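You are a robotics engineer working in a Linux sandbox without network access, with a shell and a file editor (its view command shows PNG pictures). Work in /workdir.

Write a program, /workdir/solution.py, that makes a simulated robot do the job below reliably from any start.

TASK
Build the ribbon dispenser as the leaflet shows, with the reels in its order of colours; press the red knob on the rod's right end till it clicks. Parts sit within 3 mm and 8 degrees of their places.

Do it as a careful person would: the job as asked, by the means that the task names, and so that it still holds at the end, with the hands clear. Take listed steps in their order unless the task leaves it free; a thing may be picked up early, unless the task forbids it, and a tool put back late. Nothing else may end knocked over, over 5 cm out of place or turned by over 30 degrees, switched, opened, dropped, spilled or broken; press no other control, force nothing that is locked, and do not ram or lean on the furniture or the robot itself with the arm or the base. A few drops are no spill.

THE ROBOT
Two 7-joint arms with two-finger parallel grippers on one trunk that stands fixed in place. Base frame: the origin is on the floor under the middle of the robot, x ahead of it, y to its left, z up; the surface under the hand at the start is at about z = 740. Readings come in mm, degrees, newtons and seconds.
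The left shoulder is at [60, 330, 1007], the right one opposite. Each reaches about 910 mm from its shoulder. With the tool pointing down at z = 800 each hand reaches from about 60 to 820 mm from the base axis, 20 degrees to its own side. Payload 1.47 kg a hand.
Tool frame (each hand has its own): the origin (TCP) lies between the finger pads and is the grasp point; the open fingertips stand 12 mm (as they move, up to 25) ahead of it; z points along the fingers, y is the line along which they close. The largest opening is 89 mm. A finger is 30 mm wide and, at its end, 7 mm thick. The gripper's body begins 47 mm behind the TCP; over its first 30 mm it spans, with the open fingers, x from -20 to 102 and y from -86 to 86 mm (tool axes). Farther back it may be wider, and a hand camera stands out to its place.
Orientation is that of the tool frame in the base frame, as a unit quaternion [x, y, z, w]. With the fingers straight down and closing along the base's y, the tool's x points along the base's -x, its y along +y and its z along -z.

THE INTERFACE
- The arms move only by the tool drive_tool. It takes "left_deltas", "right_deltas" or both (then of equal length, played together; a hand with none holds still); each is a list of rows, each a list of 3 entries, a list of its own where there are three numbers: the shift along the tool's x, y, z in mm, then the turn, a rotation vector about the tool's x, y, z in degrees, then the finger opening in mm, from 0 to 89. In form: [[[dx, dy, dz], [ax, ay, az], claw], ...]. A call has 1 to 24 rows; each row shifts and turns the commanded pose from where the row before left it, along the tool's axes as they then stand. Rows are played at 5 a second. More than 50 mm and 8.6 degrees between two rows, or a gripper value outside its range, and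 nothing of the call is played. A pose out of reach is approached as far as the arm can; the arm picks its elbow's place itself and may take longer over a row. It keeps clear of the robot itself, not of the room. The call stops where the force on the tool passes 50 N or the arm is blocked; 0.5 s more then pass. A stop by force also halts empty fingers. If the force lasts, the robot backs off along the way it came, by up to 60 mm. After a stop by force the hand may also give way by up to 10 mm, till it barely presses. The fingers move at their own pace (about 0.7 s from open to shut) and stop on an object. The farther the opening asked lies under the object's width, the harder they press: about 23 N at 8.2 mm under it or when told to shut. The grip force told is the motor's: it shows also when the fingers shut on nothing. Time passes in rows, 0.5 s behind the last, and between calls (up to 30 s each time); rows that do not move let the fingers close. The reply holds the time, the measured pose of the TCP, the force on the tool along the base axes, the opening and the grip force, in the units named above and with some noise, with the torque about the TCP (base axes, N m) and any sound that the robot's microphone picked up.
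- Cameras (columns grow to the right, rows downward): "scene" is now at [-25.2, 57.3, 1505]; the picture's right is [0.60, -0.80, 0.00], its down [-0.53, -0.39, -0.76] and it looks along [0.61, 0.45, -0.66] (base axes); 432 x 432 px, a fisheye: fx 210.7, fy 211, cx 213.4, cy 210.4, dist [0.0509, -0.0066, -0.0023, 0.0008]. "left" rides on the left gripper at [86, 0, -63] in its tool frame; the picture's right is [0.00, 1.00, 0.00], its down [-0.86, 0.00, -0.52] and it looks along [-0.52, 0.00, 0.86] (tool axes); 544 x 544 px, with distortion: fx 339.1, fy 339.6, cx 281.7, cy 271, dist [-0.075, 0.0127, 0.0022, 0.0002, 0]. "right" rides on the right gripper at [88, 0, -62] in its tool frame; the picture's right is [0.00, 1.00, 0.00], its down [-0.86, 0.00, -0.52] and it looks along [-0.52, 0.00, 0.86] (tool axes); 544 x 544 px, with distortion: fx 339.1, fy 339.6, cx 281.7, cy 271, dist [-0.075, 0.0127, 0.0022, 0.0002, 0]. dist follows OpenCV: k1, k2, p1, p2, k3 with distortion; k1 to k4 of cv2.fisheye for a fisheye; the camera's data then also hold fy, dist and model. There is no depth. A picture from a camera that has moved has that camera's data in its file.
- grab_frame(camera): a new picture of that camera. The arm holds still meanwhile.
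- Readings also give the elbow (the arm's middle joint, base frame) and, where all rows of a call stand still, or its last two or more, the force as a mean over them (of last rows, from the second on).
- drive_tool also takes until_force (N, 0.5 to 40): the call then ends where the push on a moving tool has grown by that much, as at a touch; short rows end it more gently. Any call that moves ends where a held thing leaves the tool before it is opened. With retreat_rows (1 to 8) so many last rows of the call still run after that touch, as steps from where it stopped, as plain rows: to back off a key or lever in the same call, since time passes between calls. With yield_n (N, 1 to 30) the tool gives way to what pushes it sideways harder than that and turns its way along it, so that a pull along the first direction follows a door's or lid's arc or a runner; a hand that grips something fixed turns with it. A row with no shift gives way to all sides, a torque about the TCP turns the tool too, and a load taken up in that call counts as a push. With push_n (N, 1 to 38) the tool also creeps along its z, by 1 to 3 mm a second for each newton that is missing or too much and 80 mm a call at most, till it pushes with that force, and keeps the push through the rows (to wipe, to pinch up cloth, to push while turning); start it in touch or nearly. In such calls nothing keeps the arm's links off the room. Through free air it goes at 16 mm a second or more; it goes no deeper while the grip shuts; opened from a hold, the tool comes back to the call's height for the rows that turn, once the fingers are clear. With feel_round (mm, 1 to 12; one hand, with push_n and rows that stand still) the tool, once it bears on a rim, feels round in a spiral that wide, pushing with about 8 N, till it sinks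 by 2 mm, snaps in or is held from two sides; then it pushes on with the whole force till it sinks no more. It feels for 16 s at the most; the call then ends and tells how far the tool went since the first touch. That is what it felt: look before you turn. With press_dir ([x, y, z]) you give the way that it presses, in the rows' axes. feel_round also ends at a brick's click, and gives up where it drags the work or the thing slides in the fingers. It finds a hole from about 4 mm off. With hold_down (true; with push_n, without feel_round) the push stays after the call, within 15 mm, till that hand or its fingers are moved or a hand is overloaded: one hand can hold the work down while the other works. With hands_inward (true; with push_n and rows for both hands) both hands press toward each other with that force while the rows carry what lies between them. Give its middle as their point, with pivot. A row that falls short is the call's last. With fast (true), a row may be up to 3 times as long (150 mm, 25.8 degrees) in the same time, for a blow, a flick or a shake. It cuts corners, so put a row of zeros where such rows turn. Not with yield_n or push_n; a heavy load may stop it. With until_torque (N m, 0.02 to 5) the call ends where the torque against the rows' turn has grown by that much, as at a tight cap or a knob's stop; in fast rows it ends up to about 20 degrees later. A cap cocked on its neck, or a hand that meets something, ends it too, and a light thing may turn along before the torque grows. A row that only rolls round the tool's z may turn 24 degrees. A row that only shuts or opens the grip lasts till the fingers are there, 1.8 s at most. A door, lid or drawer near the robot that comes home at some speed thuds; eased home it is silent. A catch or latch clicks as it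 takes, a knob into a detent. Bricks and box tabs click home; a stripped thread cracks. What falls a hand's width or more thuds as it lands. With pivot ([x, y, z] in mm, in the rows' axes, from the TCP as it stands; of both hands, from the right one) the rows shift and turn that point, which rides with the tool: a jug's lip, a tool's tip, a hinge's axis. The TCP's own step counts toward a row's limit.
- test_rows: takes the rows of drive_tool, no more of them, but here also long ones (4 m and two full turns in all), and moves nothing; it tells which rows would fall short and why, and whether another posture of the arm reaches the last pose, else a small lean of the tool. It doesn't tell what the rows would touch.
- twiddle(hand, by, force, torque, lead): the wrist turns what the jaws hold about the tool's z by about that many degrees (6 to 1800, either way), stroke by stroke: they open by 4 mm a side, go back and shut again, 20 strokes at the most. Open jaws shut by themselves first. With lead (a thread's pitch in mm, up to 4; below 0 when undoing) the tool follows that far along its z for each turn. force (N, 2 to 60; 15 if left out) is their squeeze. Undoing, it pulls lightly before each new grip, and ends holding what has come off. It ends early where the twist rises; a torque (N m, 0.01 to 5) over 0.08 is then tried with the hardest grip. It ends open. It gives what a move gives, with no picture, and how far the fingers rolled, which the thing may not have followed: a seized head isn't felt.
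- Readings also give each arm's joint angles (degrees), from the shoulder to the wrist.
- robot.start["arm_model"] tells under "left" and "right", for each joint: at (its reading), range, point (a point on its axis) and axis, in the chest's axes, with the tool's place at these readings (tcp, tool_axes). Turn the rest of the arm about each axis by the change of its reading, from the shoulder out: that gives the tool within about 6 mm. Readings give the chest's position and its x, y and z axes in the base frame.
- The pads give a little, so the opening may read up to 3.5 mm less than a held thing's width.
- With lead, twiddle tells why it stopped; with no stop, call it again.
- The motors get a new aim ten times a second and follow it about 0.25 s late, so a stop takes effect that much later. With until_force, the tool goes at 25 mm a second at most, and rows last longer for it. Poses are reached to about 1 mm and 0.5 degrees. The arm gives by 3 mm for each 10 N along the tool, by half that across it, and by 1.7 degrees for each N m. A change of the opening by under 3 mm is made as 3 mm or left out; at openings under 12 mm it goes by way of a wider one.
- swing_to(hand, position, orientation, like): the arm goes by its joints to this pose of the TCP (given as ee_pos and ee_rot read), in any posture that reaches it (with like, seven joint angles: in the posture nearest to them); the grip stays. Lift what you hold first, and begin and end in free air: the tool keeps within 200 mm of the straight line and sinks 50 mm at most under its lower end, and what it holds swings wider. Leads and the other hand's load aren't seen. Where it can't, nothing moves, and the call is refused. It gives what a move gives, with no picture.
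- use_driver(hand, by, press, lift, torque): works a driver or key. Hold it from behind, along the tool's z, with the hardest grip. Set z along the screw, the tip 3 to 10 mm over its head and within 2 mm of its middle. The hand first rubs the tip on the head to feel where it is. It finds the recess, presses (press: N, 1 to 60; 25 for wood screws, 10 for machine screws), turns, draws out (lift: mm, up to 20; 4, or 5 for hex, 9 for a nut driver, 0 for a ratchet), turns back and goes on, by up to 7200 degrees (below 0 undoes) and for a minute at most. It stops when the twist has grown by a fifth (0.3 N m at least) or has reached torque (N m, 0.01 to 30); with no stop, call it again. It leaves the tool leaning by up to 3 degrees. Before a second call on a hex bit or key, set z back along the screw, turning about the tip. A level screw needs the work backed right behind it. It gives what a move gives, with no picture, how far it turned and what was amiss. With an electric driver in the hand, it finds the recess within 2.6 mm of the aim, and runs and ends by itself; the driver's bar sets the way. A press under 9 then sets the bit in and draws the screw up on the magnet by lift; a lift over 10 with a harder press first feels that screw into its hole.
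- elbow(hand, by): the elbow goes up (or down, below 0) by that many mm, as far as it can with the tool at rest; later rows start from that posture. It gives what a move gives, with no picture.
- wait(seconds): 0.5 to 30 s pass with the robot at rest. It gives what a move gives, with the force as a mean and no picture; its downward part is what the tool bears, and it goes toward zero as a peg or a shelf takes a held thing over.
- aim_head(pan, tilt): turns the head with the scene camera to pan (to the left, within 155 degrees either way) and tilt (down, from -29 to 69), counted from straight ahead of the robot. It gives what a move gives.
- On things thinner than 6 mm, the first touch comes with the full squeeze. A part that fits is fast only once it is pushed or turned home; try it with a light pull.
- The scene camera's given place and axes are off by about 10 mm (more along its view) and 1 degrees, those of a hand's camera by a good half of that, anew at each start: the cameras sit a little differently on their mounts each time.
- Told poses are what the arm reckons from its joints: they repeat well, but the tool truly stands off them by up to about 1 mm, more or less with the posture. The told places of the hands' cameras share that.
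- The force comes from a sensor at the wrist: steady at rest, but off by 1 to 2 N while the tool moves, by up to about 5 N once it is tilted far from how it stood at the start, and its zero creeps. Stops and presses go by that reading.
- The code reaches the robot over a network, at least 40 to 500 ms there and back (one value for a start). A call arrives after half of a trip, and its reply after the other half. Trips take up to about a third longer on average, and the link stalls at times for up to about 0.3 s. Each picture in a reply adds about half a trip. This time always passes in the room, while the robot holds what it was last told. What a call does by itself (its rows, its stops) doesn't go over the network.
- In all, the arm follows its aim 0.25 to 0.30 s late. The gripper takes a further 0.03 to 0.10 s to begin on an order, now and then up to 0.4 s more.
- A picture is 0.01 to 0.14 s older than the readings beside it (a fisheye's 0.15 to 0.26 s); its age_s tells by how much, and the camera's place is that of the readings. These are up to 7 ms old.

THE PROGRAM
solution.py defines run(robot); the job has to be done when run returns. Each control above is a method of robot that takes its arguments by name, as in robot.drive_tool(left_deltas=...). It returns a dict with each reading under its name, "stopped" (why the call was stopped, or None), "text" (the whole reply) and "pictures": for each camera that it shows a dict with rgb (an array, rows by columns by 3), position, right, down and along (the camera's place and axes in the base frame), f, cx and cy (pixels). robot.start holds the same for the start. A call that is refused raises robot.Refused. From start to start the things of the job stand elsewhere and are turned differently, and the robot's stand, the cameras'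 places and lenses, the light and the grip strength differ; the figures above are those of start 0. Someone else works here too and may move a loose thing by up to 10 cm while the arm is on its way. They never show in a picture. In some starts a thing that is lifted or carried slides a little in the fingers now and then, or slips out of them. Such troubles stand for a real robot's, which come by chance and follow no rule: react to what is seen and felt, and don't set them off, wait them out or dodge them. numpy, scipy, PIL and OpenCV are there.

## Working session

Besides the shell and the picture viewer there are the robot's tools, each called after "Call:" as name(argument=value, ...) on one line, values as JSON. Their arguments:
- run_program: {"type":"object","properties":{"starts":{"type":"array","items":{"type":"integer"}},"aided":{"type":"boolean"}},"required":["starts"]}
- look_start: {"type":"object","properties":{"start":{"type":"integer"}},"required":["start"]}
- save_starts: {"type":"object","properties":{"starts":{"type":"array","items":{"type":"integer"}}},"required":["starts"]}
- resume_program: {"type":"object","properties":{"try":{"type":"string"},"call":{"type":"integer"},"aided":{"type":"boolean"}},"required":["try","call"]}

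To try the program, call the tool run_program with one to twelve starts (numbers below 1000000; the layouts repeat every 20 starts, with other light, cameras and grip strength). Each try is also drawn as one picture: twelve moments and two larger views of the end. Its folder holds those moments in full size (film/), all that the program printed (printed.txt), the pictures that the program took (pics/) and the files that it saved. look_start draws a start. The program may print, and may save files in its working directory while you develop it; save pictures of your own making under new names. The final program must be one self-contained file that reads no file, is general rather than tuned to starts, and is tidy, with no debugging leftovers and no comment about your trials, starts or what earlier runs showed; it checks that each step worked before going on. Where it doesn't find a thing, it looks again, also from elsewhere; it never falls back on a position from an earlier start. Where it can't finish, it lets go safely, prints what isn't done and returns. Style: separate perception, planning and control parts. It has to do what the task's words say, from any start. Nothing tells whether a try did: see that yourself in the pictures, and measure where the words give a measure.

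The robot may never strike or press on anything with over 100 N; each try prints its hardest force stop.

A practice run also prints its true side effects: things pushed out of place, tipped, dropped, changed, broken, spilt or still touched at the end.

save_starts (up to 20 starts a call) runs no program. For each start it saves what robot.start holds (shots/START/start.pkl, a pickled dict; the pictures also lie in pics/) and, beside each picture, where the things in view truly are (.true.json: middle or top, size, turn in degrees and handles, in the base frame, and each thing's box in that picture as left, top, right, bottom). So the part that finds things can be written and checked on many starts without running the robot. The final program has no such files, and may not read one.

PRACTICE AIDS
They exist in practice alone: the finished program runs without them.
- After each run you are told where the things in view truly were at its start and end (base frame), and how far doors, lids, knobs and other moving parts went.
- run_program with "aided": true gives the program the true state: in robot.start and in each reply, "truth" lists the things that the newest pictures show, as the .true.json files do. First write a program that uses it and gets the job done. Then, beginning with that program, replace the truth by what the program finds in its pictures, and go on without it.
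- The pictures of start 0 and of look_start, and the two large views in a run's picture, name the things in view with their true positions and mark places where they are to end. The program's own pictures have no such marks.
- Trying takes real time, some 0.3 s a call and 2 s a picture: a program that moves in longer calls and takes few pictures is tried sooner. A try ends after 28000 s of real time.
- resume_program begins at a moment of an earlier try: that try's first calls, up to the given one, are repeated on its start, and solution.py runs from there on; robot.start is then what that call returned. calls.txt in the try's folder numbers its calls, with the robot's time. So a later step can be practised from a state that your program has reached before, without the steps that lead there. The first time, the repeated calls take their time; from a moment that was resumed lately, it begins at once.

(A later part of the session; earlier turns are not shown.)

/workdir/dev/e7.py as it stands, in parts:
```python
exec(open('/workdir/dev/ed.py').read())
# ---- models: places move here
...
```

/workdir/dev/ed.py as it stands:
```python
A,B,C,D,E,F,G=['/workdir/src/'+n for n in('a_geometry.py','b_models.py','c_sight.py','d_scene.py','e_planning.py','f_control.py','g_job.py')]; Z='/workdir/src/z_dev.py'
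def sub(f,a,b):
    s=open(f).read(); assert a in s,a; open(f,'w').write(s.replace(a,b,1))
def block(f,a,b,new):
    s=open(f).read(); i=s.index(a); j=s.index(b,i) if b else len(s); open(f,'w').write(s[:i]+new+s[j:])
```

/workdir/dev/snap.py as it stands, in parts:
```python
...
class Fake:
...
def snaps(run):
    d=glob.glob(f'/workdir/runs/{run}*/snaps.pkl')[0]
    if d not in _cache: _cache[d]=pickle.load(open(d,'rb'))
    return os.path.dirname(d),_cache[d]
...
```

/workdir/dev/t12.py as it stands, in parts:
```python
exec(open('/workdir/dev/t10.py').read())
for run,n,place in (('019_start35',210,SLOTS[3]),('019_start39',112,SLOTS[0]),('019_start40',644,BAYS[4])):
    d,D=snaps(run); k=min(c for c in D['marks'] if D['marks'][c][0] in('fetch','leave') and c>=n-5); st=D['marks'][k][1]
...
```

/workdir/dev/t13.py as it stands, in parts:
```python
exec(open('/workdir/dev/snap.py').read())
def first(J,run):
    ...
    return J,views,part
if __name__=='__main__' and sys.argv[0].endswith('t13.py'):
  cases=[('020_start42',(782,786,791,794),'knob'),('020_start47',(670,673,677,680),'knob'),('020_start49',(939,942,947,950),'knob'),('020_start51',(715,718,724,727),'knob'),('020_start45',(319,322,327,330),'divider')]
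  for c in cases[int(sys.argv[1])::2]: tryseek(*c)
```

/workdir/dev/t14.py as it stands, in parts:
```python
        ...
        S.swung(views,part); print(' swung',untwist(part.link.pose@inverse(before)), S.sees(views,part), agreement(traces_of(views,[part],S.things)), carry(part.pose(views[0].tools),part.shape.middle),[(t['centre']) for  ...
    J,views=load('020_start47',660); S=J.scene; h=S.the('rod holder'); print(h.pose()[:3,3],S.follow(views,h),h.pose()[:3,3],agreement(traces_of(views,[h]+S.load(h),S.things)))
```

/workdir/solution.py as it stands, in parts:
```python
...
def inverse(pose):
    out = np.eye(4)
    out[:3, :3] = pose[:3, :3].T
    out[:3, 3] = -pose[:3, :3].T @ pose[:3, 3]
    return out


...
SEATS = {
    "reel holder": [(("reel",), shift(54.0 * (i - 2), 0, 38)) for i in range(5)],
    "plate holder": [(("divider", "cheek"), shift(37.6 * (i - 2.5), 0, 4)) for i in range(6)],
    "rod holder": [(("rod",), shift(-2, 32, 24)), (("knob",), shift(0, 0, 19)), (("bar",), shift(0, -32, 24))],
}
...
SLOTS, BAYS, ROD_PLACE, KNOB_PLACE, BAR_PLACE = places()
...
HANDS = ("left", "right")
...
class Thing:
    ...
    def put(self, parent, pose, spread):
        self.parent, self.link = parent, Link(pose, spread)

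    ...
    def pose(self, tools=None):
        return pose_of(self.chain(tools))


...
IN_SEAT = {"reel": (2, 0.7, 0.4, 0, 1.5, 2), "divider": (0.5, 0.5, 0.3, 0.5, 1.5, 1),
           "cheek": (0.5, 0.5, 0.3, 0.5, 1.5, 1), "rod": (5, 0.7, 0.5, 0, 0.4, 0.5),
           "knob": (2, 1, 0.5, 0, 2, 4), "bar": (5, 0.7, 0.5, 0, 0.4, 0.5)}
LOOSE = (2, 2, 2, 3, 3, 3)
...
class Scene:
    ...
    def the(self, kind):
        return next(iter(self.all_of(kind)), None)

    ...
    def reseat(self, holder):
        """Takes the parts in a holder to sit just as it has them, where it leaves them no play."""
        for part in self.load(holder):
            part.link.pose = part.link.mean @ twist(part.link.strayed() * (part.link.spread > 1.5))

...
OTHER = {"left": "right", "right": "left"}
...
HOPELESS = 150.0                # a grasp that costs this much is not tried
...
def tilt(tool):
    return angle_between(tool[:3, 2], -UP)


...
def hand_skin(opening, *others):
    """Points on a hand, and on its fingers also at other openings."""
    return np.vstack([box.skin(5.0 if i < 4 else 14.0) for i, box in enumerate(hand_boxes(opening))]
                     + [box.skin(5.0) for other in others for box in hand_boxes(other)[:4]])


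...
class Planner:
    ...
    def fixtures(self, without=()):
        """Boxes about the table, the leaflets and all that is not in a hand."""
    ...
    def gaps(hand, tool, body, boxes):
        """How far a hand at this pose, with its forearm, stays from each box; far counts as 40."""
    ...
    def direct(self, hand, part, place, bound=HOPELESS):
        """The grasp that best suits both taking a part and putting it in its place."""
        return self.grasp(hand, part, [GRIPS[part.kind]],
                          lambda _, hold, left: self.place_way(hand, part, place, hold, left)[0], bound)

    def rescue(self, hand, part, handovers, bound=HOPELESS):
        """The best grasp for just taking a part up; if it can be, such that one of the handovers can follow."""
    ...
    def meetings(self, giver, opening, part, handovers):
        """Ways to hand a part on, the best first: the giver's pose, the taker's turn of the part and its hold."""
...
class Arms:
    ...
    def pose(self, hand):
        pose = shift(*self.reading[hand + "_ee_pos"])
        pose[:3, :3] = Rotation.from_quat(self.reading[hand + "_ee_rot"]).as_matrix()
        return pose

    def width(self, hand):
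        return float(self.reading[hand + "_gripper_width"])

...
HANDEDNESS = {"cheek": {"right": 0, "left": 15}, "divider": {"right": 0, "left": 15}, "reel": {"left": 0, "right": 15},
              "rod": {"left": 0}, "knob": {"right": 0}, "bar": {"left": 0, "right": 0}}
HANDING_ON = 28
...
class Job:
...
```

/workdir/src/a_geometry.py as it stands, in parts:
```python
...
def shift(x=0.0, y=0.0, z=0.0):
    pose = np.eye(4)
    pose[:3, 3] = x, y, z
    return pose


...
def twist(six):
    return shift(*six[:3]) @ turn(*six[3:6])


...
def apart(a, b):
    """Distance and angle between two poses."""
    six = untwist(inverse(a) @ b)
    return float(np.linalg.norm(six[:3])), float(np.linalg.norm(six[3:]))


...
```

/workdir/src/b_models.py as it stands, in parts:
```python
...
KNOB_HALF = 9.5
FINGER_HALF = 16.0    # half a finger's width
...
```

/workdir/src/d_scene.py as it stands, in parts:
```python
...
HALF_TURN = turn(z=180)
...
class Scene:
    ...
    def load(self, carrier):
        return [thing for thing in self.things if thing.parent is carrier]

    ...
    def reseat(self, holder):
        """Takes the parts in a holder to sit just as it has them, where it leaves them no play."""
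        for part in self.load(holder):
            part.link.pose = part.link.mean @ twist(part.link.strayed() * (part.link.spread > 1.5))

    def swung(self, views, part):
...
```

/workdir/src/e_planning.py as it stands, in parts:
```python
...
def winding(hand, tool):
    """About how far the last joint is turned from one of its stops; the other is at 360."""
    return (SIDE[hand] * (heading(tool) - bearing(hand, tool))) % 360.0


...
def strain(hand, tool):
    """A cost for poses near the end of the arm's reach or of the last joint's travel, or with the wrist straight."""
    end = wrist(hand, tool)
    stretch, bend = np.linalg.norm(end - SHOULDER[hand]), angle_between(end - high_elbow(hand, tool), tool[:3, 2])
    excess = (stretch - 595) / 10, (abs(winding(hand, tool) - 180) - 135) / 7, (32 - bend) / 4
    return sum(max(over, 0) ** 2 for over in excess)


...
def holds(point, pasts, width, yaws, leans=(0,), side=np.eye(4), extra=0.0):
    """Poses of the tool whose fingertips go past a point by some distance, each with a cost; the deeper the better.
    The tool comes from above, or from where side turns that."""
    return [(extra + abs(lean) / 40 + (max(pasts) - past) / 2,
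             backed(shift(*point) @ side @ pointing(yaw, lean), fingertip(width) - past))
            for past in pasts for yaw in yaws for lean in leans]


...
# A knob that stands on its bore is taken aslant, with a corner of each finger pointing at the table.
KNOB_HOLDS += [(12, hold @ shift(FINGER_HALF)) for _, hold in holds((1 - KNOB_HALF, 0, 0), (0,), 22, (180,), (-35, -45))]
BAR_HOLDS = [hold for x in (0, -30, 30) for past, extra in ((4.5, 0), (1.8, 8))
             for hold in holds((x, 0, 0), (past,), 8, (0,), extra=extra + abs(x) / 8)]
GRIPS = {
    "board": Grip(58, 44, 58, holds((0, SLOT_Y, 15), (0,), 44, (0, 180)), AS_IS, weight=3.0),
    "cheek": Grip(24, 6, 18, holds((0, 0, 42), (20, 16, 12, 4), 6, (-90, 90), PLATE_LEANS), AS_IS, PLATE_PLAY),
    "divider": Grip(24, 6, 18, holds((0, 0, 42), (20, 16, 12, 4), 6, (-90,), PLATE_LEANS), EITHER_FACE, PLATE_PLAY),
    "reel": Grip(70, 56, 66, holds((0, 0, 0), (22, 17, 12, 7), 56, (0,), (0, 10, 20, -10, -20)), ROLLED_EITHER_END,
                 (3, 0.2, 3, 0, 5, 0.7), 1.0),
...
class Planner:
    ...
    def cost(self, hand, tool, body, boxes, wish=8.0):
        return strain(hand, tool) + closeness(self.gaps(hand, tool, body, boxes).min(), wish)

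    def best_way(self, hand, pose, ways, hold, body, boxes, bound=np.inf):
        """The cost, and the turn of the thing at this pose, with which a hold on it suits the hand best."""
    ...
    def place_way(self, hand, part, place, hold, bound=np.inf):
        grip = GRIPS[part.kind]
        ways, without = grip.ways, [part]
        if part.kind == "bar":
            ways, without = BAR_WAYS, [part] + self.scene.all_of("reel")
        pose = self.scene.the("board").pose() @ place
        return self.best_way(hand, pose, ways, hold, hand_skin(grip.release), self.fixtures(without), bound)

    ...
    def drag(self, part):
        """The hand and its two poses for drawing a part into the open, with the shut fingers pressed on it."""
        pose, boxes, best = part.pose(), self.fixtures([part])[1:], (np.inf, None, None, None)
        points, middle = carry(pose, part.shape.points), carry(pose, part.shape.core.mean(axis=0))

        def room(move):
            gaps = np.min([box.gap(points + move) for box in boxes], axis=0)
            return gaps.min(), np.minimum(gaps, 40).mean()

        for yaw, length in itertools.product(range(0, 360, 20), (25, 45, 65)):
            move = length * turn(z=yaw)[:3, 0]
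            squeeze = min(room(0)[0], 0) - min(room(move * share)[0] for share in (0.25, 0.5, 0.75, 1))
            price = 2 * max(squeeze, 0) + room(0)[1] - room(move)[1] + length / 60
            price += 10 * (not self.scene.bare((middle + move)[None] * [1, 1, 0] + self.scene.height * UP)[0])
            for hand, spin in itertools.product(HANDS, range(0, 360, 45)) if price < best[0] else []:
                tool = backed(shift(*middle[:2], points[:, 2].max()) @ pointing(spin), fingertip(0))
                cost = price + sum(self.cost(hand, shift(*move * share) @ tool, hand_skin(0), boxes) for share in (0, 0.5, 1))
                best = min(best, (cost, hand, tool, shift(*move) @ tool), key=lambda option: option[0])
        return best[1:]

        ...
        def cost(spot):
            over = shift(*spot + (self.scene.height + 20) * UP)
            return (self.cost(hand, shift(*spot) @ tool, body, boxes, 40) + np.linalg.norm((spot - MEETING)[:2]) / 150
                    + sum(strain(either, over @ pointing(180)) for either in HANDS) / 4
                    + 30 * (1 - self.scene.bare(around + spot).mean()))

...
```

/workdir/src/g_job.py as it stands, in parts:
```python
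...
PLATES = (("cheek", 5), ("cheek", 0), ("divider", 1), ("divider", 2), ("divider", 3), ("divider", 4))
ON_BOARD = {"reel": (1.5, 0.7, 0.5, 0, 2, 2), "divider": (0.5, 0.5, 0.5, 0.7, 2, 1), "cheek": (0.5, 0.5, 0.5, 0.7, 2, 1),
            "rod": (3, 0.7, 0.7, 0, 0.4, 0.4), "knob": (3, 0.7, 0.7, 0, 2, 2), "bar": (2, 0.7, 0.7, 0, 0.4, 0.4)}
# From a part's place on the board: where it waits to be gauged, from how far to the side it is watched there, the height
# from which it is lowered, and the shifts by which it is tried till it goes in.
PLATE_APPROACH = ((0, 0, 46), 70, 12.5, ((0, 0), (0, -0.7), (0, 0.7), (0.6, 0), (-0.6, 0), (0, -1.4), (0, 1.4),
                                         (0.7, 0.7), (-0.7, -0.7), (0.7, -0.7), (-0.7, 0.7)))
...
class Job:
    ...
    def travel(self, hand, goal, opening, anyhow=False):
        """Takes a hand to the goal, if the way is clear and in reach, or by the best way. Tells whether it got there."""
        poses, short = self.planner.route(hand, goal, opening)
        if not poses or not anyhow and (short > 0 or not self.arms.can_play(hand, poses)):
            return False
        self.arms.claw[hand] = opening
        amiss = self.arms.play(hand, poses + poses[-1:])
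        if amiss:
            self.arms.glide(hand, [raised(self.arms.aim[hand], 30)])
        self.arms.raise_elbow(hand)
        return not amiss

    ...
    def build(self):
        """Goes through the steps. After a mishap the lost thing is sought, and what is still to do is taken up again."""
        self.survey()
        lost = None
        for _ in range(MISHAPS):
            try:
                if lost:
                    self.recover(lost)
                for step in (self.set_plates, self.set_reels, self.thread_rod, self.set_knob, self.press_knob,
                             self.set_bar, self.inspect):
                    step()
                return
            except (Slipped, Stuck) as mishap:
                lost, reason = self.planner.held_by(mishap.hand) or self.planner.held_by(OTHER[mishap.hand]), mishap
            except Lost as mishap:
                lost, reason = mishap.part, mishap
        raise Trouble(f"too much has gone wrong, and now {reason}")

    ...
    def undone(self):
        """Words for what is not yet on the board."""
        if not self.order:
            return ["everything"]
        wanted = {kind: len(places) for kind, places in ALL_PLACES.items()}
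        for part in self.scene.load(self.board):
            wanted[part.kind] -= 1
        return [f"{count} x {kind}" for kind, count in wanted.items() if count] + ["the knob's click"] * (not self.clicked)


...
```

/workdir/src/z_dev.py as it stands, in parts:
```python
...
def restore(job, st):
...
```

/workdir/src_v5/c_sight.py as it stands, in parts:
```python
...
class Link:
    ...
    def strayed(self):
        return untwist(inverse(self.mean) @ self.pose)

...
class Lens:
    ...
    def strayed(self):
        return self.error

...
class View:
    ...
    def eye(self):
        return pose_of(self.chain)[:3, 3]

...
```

```bash
cd /workdir; cat > dev/t10.py <<'E'
exec(open('/workdir/dev/snap.py').read())
def plan(J,part,place):
    P=J.planner; hands=HANDEDNESS[part.kind]; t0=time.time()
    if part.parent.kind in SEATS: J.scene.reseat(part.parent)
    @functools.cache
    def handovers(taker): return P.handovers(taker, part, place) if taker in hands and part.kind != "knob" else []
    def grasp(hand, direct, bound=HOPELESS):
        return P.direct(hand, part, place, bound) if direct else P.rescue(hand, part, handovers(OTHER[hand]), bound)
    plans = sorted([(price, hand, True) for hand, price in hands.items()] + [(HANDING_ON + hands.get(OTHER[hand], 40) / 5, hand, False) for hand in HANDS])
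    least=HOPELESS; best=None
    for price,h,g in plans:
        if price>=least: continue
        c,grip,way,hold=grasp(h,g,least-price)
        if grip: least=price+c; best=(h,g,c,grip,way,hold)
    if not best: return 'NONE t%.0f'%(time.time()-t0),None
    h,g,c,grip,way,hold=best; tool=part.pose()@way@hold
    gap=P.gaps(h,tool,hand_skin(grip.opening,grip.width),P.fixtures([part])).min()
    s='%s %s c%.0f w%.0f/%.0f tilt%.0f gap%.1f t%.0f'%(h,'direct' if g else 'rescue',c,grip.width,grip.opening,tilt(tool),gap,time.time()-t0)
    if not g and OTHER[h] in hands:
        keep=part.parent,part.link; w=J.arms.reading[h+'_gripper_width']; part.put(h,inverse(hold),LOOSE); J.arms.reading[h+'_gripper_width']=grip.width
        s+=' meetings %d t%.0f'%(len(P.meetings(h,grip.release,part,handovers(OTHER[h]))),time.time()-t0); part.parent,part.link=keep; J.arms.reading[h+'_gripper_width']=w
    return s,best
def at(run,n):
    d,D=snaps(run); k=min(c for c in D['marks'] if D['marks'][c][0] in('fetch','leave') and c>=n-5); st=D['marks'][k][1]
    J=Job(Fake(st['reading'])); restore(J,st); return J
if __name__=='__main__' and sys.argv[0].endswith('t10.py'):
  for run,n,place in (('020_start41',215,SLOTS[2]),('020_start42',758,KNOB_PLACE),('020_start47',655,KNOB_PLACE),('019_start35',210,SLOTS[3]),('019_start39',112,SLOTS[0]),('019_start37',299,SLOTS[3]),('019_start40',817,BAR_PLACE),('019_start38',95,SLOTS[0]))[int(sys.argv[1])::2]:
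    J=at(run,n); parts=[t for t in J.scene.things if t.parent is J.scene.table and t.kind in IN_SEAT]
    part=J.scene.the('knob') if place is KNOB_PLACE else parts[0]
    print(run,part.kind,part.pose()[:3,2].round(1),plan(J,part,place)[0],flush=True)
E
export OMP_NUM_THREADS=1; (python3 dev/t10.py 0 > /tmp/o0 2>&1 &  python3 dev/t10.py 1 > /tmp/o1 2>&1; wait); cat /tmp/o0 /tmp/o1; awk 'length>120 {print FILENAME": "FNR": "length}' src/[a-y]*; python3 -m pyflakes solution.py 2>&1 | head
```

```text
020_start41 divider [ 0.  0. -1.] left rescue c4 w6/20 tilt40 gap7.9 t11 meetings 14 t11
020_start47 knob [ 0. -0.  1.] left rescue c16 w22/28 tilt15 gap3.4 t14 meetings 0 t14
019_start39 cheek [-0.9  0.5 -0. ] left rescue c13 w19/25 tilt0 gap0.6 t12 meetings 84 t12
019_start40 bar [-0.  0.  1.] right direct c19 w8/22 tilt0 gap1.2 t3
020_start42 knob [-0.  0.  1.] left rescue c16 w22/28 tilt15 gap3.8 t10 meetings 0 t10
019_start35 divider [-1.  -0.1 -0. ] left rescue c86 w54/60 tilt1 gap-0.1 t20 meetings 0 t20
019_start37 divider [0.  0.5 0.8] right rescue c18 w44/58 tilt40 gap0.5 t23 meetings 98 t23
019_start38 cheek [0.9 0.5 0. ] left rescue c39 w54/68 tilt1 gap1.5 t20 meetings 0 t20
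src/e_planning.py: 148: 121
src/e_planning.py: 344: 126
src/g_job.py: 17: 121
src/g_job.py: 19: 121
src/g_job.py: 71: 121
src/g_job.py: 609: 121
src/g_job.py: 642: 123
python3.13: No module named pyflakes
```

```bash
cd /workdir; grep -h "grasp .* knob" runs/01[5-8]*/log.txt runs/020*/log.txt | awk '{print $4,$5,$6,$7,$8,$9,$10,$11,$12,$13,$14,$15,$16,$17,$18,$19,$20,$21}' | uniq | head -50; cat > /tmp/a.py <<'E'
exec(open('/workdir/dev/t10.py').read().split("if __name__")[0])
for run,n in (('020_start47',655),('020_start42',758)):
    J=at(run,n); S=J.scene; P=J.planner; k=S.the('knob'); S.reseat(k.parent); g=GRIPS['knob']
    print(k.pose()[:3,3],k.pose()[:3,0],k.link.pose[:3,3],[(t.kind,t.link.pose[:3,3]) for t in S.load(k.parent)], 'board',S.the('board').pose()[:3,3])
    boxes=P.fixtures([k]); body=hand_skin(g.opening,g.width)
    for price,hold in g.holds:
        c,way=P.best_way('right',k.pose(),g.ways,hold,body,boxes,1000)
        if way is None: print(price,None); continue
        tool=k.pose()@way@hold; gaps=P.gaps('right',tool,body,boxes)
        print(price,'%.1f'%c,'tilt %.0f strain %.1f wind %.0f gap %.1f box %d'%(tilt(tool),strain('right',tool),winding('right',tool),gaps.min(),gaps.argmin()),boxes[gaps.argmin()].high-boxes[gaps.argmin()].low,'place %.1f'%P.place_way('right',k,KNOB_PLACE,hold)[0])
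E
OMP_NUM_THREADS=1 python3 /tmp/a.py
```

```text
right knob cost 12.2 way [0. 0. 0.] hold [ 0. 0. 180.]     
right knob cost 20.9 way [-7. 0. 0.] hold [ 0. 0. 180.]     
right knob cost 10.0 way [0. 0. 0.] hold [ 0. 0. 180.]     
right knob cost 11.0 way [0. 0. 0.] hold [ 0. 0. 180.]     
right knob cost 27.4 way [0. 0. 0.] hold [ 0. 0. 180.]     
right knob cost 14.8 way [0. 0. 0.] hold [ 0. 0. 180.]     
right knob cost 10.1 way [0. 0. 0.] hold [ 0. 0. 180.]     
right knob cost 10.7 way [0. 0. 0.] hold [ 0. 0. 180.]     
right knob cost 60.8 way [-15. 0. 0.] hold [ 0. 0. 180.]     
right knob cost 61.0 way [-15. 0. 0.] hold [ 0. 0. 180.]     
right knob cost 60.9 way [-15. 0. 0.] hold [ 0. 0. 180.]     
right knob cost 60.7 way [-15. 0. 0.] hold [ 0. 0. 180.]     
right knob cost 60.9 way [-15. 0. 0.] hold [ 0. 0. 180.]     
right knob cost 13.0 way [0. 0. 0.] hold [ 0. 0. 180.]     
right knob cost 10.4 way [0. 0. 0.] hold [ 0. 0. 180.]     
right knob cost 14.8 way [0. 0. 0.] hold [ 0. 0. 180.]     
right knob cost 63.5 tilt 15 hold [ 8. -0. 19. 0. 0. 180.]    
right knob cost 13.7 tilt 0 hold [ 8. -0. 16. 0. 0. 180.]    
right knob cost 13.5 tilt 0 hold [ 8. -0. 16. 0. 0. 180.]    
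right knob cost 9.5 tilt 0 hold [ 8. -0. 16. 0. 0. 180.]    
right knob cost 61.3 tilt 15 w 22 29 hold [ 8. -0. 19. 0. 0. 180.] 
left knob rescue cost 15.4 tilt 15 w 22 28 hold [ -3. 6. 24. 1. 23. 178.]
left knob rescue cost 10.0 tilt 0 w 22 36 hold [-27. 0. 6. 0. -76. 0.] 
left knob rescue cost 10.2 tilt 1 w 22 36 hold [21. 0. 7. 0. 74. 0.] 
left knob rescue cost 17.3 tilt 6 w 22 36 hold [ 21. 3. 6. -26. 72. -19.]
left knob rescue cost 17.9 tilt 1 w 22 36 hold [ 21. 2. 7. 101. 18. 137.]
left knob rescue cost 21.7 tilt 9 w 22 36 hold [21. -3. 5. 25. 75. 20.] 
left knob rescue cost 12.1 tilt 13 w 22 36 hold [-28. 2. 0. -59. -73. 56.] 
left knob rescue cost 16.5 tilt 7 w 22 36 hold [ 21. -3. 5. -98. 33. -124.]
left knob rescue cost 17.7 tilt 15 w 22 36 hold [22. -2. 1. 60. 72. 55.] 
left knob rescue cost 19.8 tilt 14 w 22 36 hold [ 22. 3. 2. -49. 74. -43.]
left knob rescue cost 16.6 tilt 11 w 22 36 hold [-28. -2. 1. -86. -56. 97.] 
left knob rescue cost 22.4 tilt 40 w 22 36 hold [ 21. 0. 13. 56. 0. 171.]
left knob rescue cost 10.0 tilt 0 w 22 36 hold [ -27. -0. 6. -112. -0. 141.]
left knob rescue cost 10.8 tilt 1 w 22 36 hold [ 21. -0. 6. 112. 0. 141.]
left knob rescue cost 10.0 tilt 0 w 22 36 hold [-28. 0. 4. 0. -80. 0.] 
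left knob rescue cost 10.2 tilt 1 w 22 36 hold [22. 0. 5. 0. 79. 0.] 
left knob rescue cost 13.6 tilt 7 w 22 36 hold [ 22. -3. 3. -93. 46. -110.]
left knob rescue cost 10.0 tilt 0 w 22 36 hold [-27. 0. 6. 0. -77. 0.] 
left knob rescue cost 10.1 tilt 0 w 22 36 hold [21. 0. 6. 0. 77. 0.] 
left knob rescue cost 10.0 tilt 0 w 22 36 hold [ -26. -0. 9. -102. -0. 148.]
left knob rescue cost 10.5 tilt 1 w 22 36 hold [ 20. -0. 9. 101. 0. 149.]
left knob rescue cost 10.0 tilt 0 w 22 36 hold [-26. 0. 11. 0. -65. 0.] 
left knob rescue cost 10.1 tilt 0 w 22 36 hold [20. 0. 10. 0. 65. 0.] 
right knob cost 25.5 tilt 30 w 22 29 hold [ 20. -0. 6. 69. -0. 166.] 
right knob cost 24.8 tilt 61 w 22 29 hold [ 20. -0. 6. 69. -0. 166.] 
right knob cost 31.4 tilt 62 w 22 29 hold [ 20. -0. 6. 69. -0. 166.] 
right knob cost 32.8 tilt 41 w 22 29 hold [ 19. -0. 11. 54. -0. 172.] 
right knob cost 22.7 tilt 1 w 22 29 hold [ 8. 0. 16. 0. 0. 0.] 
right knob cost 14.4 tilt 0 w 22 29 hold [ 8. -0. 16. 0. 0. 180.] 
[300.1   -4.76 759.43] [ 0.03 -1.   -0.01] [-0.09 -3.72 19.23] [('knob', array([-0.09, -3.72, 19.23])), ('bar', array([ -0.19, -32.  ,  24.  ]))] board [470.75 -16.77 740.2 ]
0.0 68.2 tilt 8 strain 0.7 wind 321 gap -2.4 box 57 [167.   8.   8.] place 5.1
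3.0 52.1 tilt 15 strain 0.6 wind 320 gap -0.2 box 49 [150.  90.   8.] place 5.2
8.0 67.0 tilt 8 strain 0.0 wind 141 gap -2.4 box 57 [167.   8.   8.] place 5.1
11.0 51.2 tilt 15 strain 0.0 wind 140 gap -0.2 box 49 [150.  90.   8.] place 5.2
12.0 52.3 tilt 15 strain 0.5 wind 320 gap -0.3 box 49 [150.  90.   8.] place 0.0
12 99.9 tilt 35 strain 1.5 wind 320 gap -3.6 box 49 [150.  90.   8.] place 4.9
12 265.8 tilt 45 strain 0.5 wind 320 gap -17.2 box 0 [4000. 4000.   50.] place 5.5
20.0 51.5 tilt 15 strain 0.0 wind 140 gap -0.3 box 49 [150.  90.   8.] place 0.0
[288.33  -3.21 759.33] [ 0.18 -0.98  0.01] [ 0.01 -3.33 19.2 ] [('knob', array([ 0.01, -3.33, 19.2 ])), ('bar', array([ -1.29, -32.  ,  24.  ]))] board [482.42  -9.81 740.12]
0.0 65.2 tilt 8 strain 0.0 wind 314 gap -2.2 box 57 [167.   8.   8.] place 7.9
3.0 50.2 tilt 15 strain 0.0 wind 314 gap -0.1 box 49 [150.  90.   8.] place 8.2
8.0 65.2 tilt 8 strain 0.0 wind 134 gap -2.2 box 57 [167.   8.   8.] place 7.9
11.0 50.2 tilt 15 strain 0.0 wind 134 gap -0.1 box 49 [150.  90.   8.] place 8.2
12.0 50.0 tilt 15 strain 0.0 wind 313 gap -0.1 box 49 [150.  90.   8.] place 0.2
12 99.4 tilt 35 strain 0.1 wind 313 gap -3.8 box 49 [150.  90.   8.] place 5.9
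12 239.5 tilt 45 strain 0.0 wind 313 gap -15.5 box 0 [4000. 4000.   50.] place 6.7
20.0 50.0 tilt 15 strain 0.0 wind 133 gap -0.1 box 49 [150.  90.   8.] place 0.2
```

```bash
cd /workdir; cat > dev/e8.py <<'E'
exec(open('/workdir/dev/ed.py').read())
sub(D,'''            part.link.pose = part.link.mean @ twist(part.link.strayed() * (part.link.spread > 1.5))
''','''            part.link.mean = min((seat @ flip for _, seat in SEATS[holder.kind] for flip in (np.eye(4), HALF_TURN)),
                                 key=lambda seat: sum(apart(seat, part.link.pose)))
            part.link.pose = part.link.mean @ twist(part.link.strayed() * (part.link.spread > 1.5))
''')
sub(E,'''KNOB_HOLDS += [(12, hold @ shift(FINGER_HALF)) for _, hold in holds((1 - KNOB_HALF, 0, 0), (0,), 22, (180,), (-35, -45))]''',
'''KNOB_HOLDS += [(12, hold @ shift(FINGER_HALF))
               for _, hold in holds((1 - KNOB_HALF, 0, 0), (0,), 22, (180,), (-35, -45))]''')
sub(E,'''                cost = price + sum(self.cost(hand, shift(*move * share) @ tool, hand_skin(0), boxes) for share in (0, 0.5, 1))''',
'''                cost = price + sum(self.cost(hand, shift(*move * share) @ tool, hand_skin(0), boxes)
                                   for share in (0, 0.5, 1))''')
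sub(G,'''ON_BOARD = {"reel": (1.5, 0.7, 0.5, 0, 2, 2), "divider": (0.5, 0.5, 0.5, 0.7, 2, 1), "cheek": (0.5, 0.5, 0.5, 0.7, 2, 1),
            "rod": (3, 0.7, 0.7, 0, 0.4, 0.4), "knob": (3, 0.7, 0.7, 0, 2, 2), "bar": (2, 0.7, 0.7, 0, 0.4, 0.4)}
# From a part's place on the board: where it waits to be gauged, from how far to the side it is watched there, the height
# from which it is lowered, and the shifts by which it is tried till it goes in.''',
'''ON_BOARD = {"reel": (1.5, 0.7, 0.5, 0, 2, 2), "divider": (0.5, 0.5, 0.5, 0.7, 2, 1),
            "cheek": (0.5, 0.5, 0.5, 0.7, 2, 1), "rod": (3, 0.7, 0.7, 0, 0.4, 0.4),
            "knob": (3, 0.7, 0.7, 0, 2, 2), "bar": (2, 0.7, 0.7, 0, 0.4, 0.4)}
# From a part's place on the board: where it waits to be gauged, from how far to the side it is watched there, the
# height from which it is lowered, and the shifts by which it is tried till it goes in.''')
sub(G,'''"""Takes a hand to the goal, if the way is clear and in reach, or by the best way. Tells whether it got there."""''',
'''"""Takes a hand to the goal if the way is clear and in reach, or else anyhow. Tells whether it got there."""''')
sub(G,'''"""Goes through the steps. After a mishap the lost thing is sought, and what is still to do is taken up again."""''',
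'''"""Goes through the steps. After a mishap the lost thing is sought, and what is left is taken up again."""''')
sub(G,'''        return [f"{count} x {kind}" for kind, count in wanted.items() if count] + ["the knob's click"] * (not self.clicked)''',
'''        words = [f"{count} x {kind}" for kind, count in wanted.items() if count]
        return words if self.clicked else words + ["the knob's click"]''')
E
python3 dev/e8.py; awk 'length>120 {print FILENAME": "FNR": "length}' src/[a-y]*;  OMP_NUM_THREADS=1 python3 /tmp/a.py | grep -v "^12\|^20\|^11\|^8"; python3 dev/build.py; grep -n "truth" src/z_dev.py | cut -c1-120
```

```text
[303.81  -4.67 759.2 ] [ 0.03 -1.   -0.01] [-0.09  0.   19.  ] [('knob', array([-0.09,  0.  , 19.  ])), ('bar', array([ -0.19, -32.  ,  24.  ]))] board [470.75 -16.77 740.2 ]
0.0 9.0 tilt 0 strain 0.7 wind 321 gap 0.9 box 57 [167.   8.   8.] place 5.1
3.0 6.5 tilt 8 strain 0.6 wind 320 gap 1.7 box 57 [167.   8.   8.] place 5.2
[291.61  -2.6  759.12] [ 0.18 -0.98  0.01] [ 0.01  0.   19.  ] [('knob', array([ 0.01,  0.  , 19.  ])), ('bar', array([ -1.29, -32.  ,  24.  ]))] board [482.42  -9.81 740.12]
0.0 8.1 tilt 0 strain 0.0 wind 314 gap 0.8 box 57 [167.   8.   8.] place 7.9
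3.0 5.8 tilt 8 strain 0.0 wind 314 gap 1.6 box 57 [167.   8.   8.] place 8.2
6:DEV = dict(calls=0, log=[], job=None, snaps=[], truth=None, t0=time.time())
17:                reading={k: v for k, v in job.arms.reading.items() if k not in ('pictures', 'truth', 'arm_model')})
35:            if out.get('truth'): DEV['truth'] = out['truth']
72:    DEV['snaps'].append(dict(call=DEV['calls'], state=state_of(job), truth=DEV['truth'], views=[dict(n=v.n, hand=v.ha
81:_wrap(Scene, 'seek', lambda S, out, views, p, *a: log('seek', _ns(views), p.kind, p.colour, out, carry(p.pose(), p.sh
```

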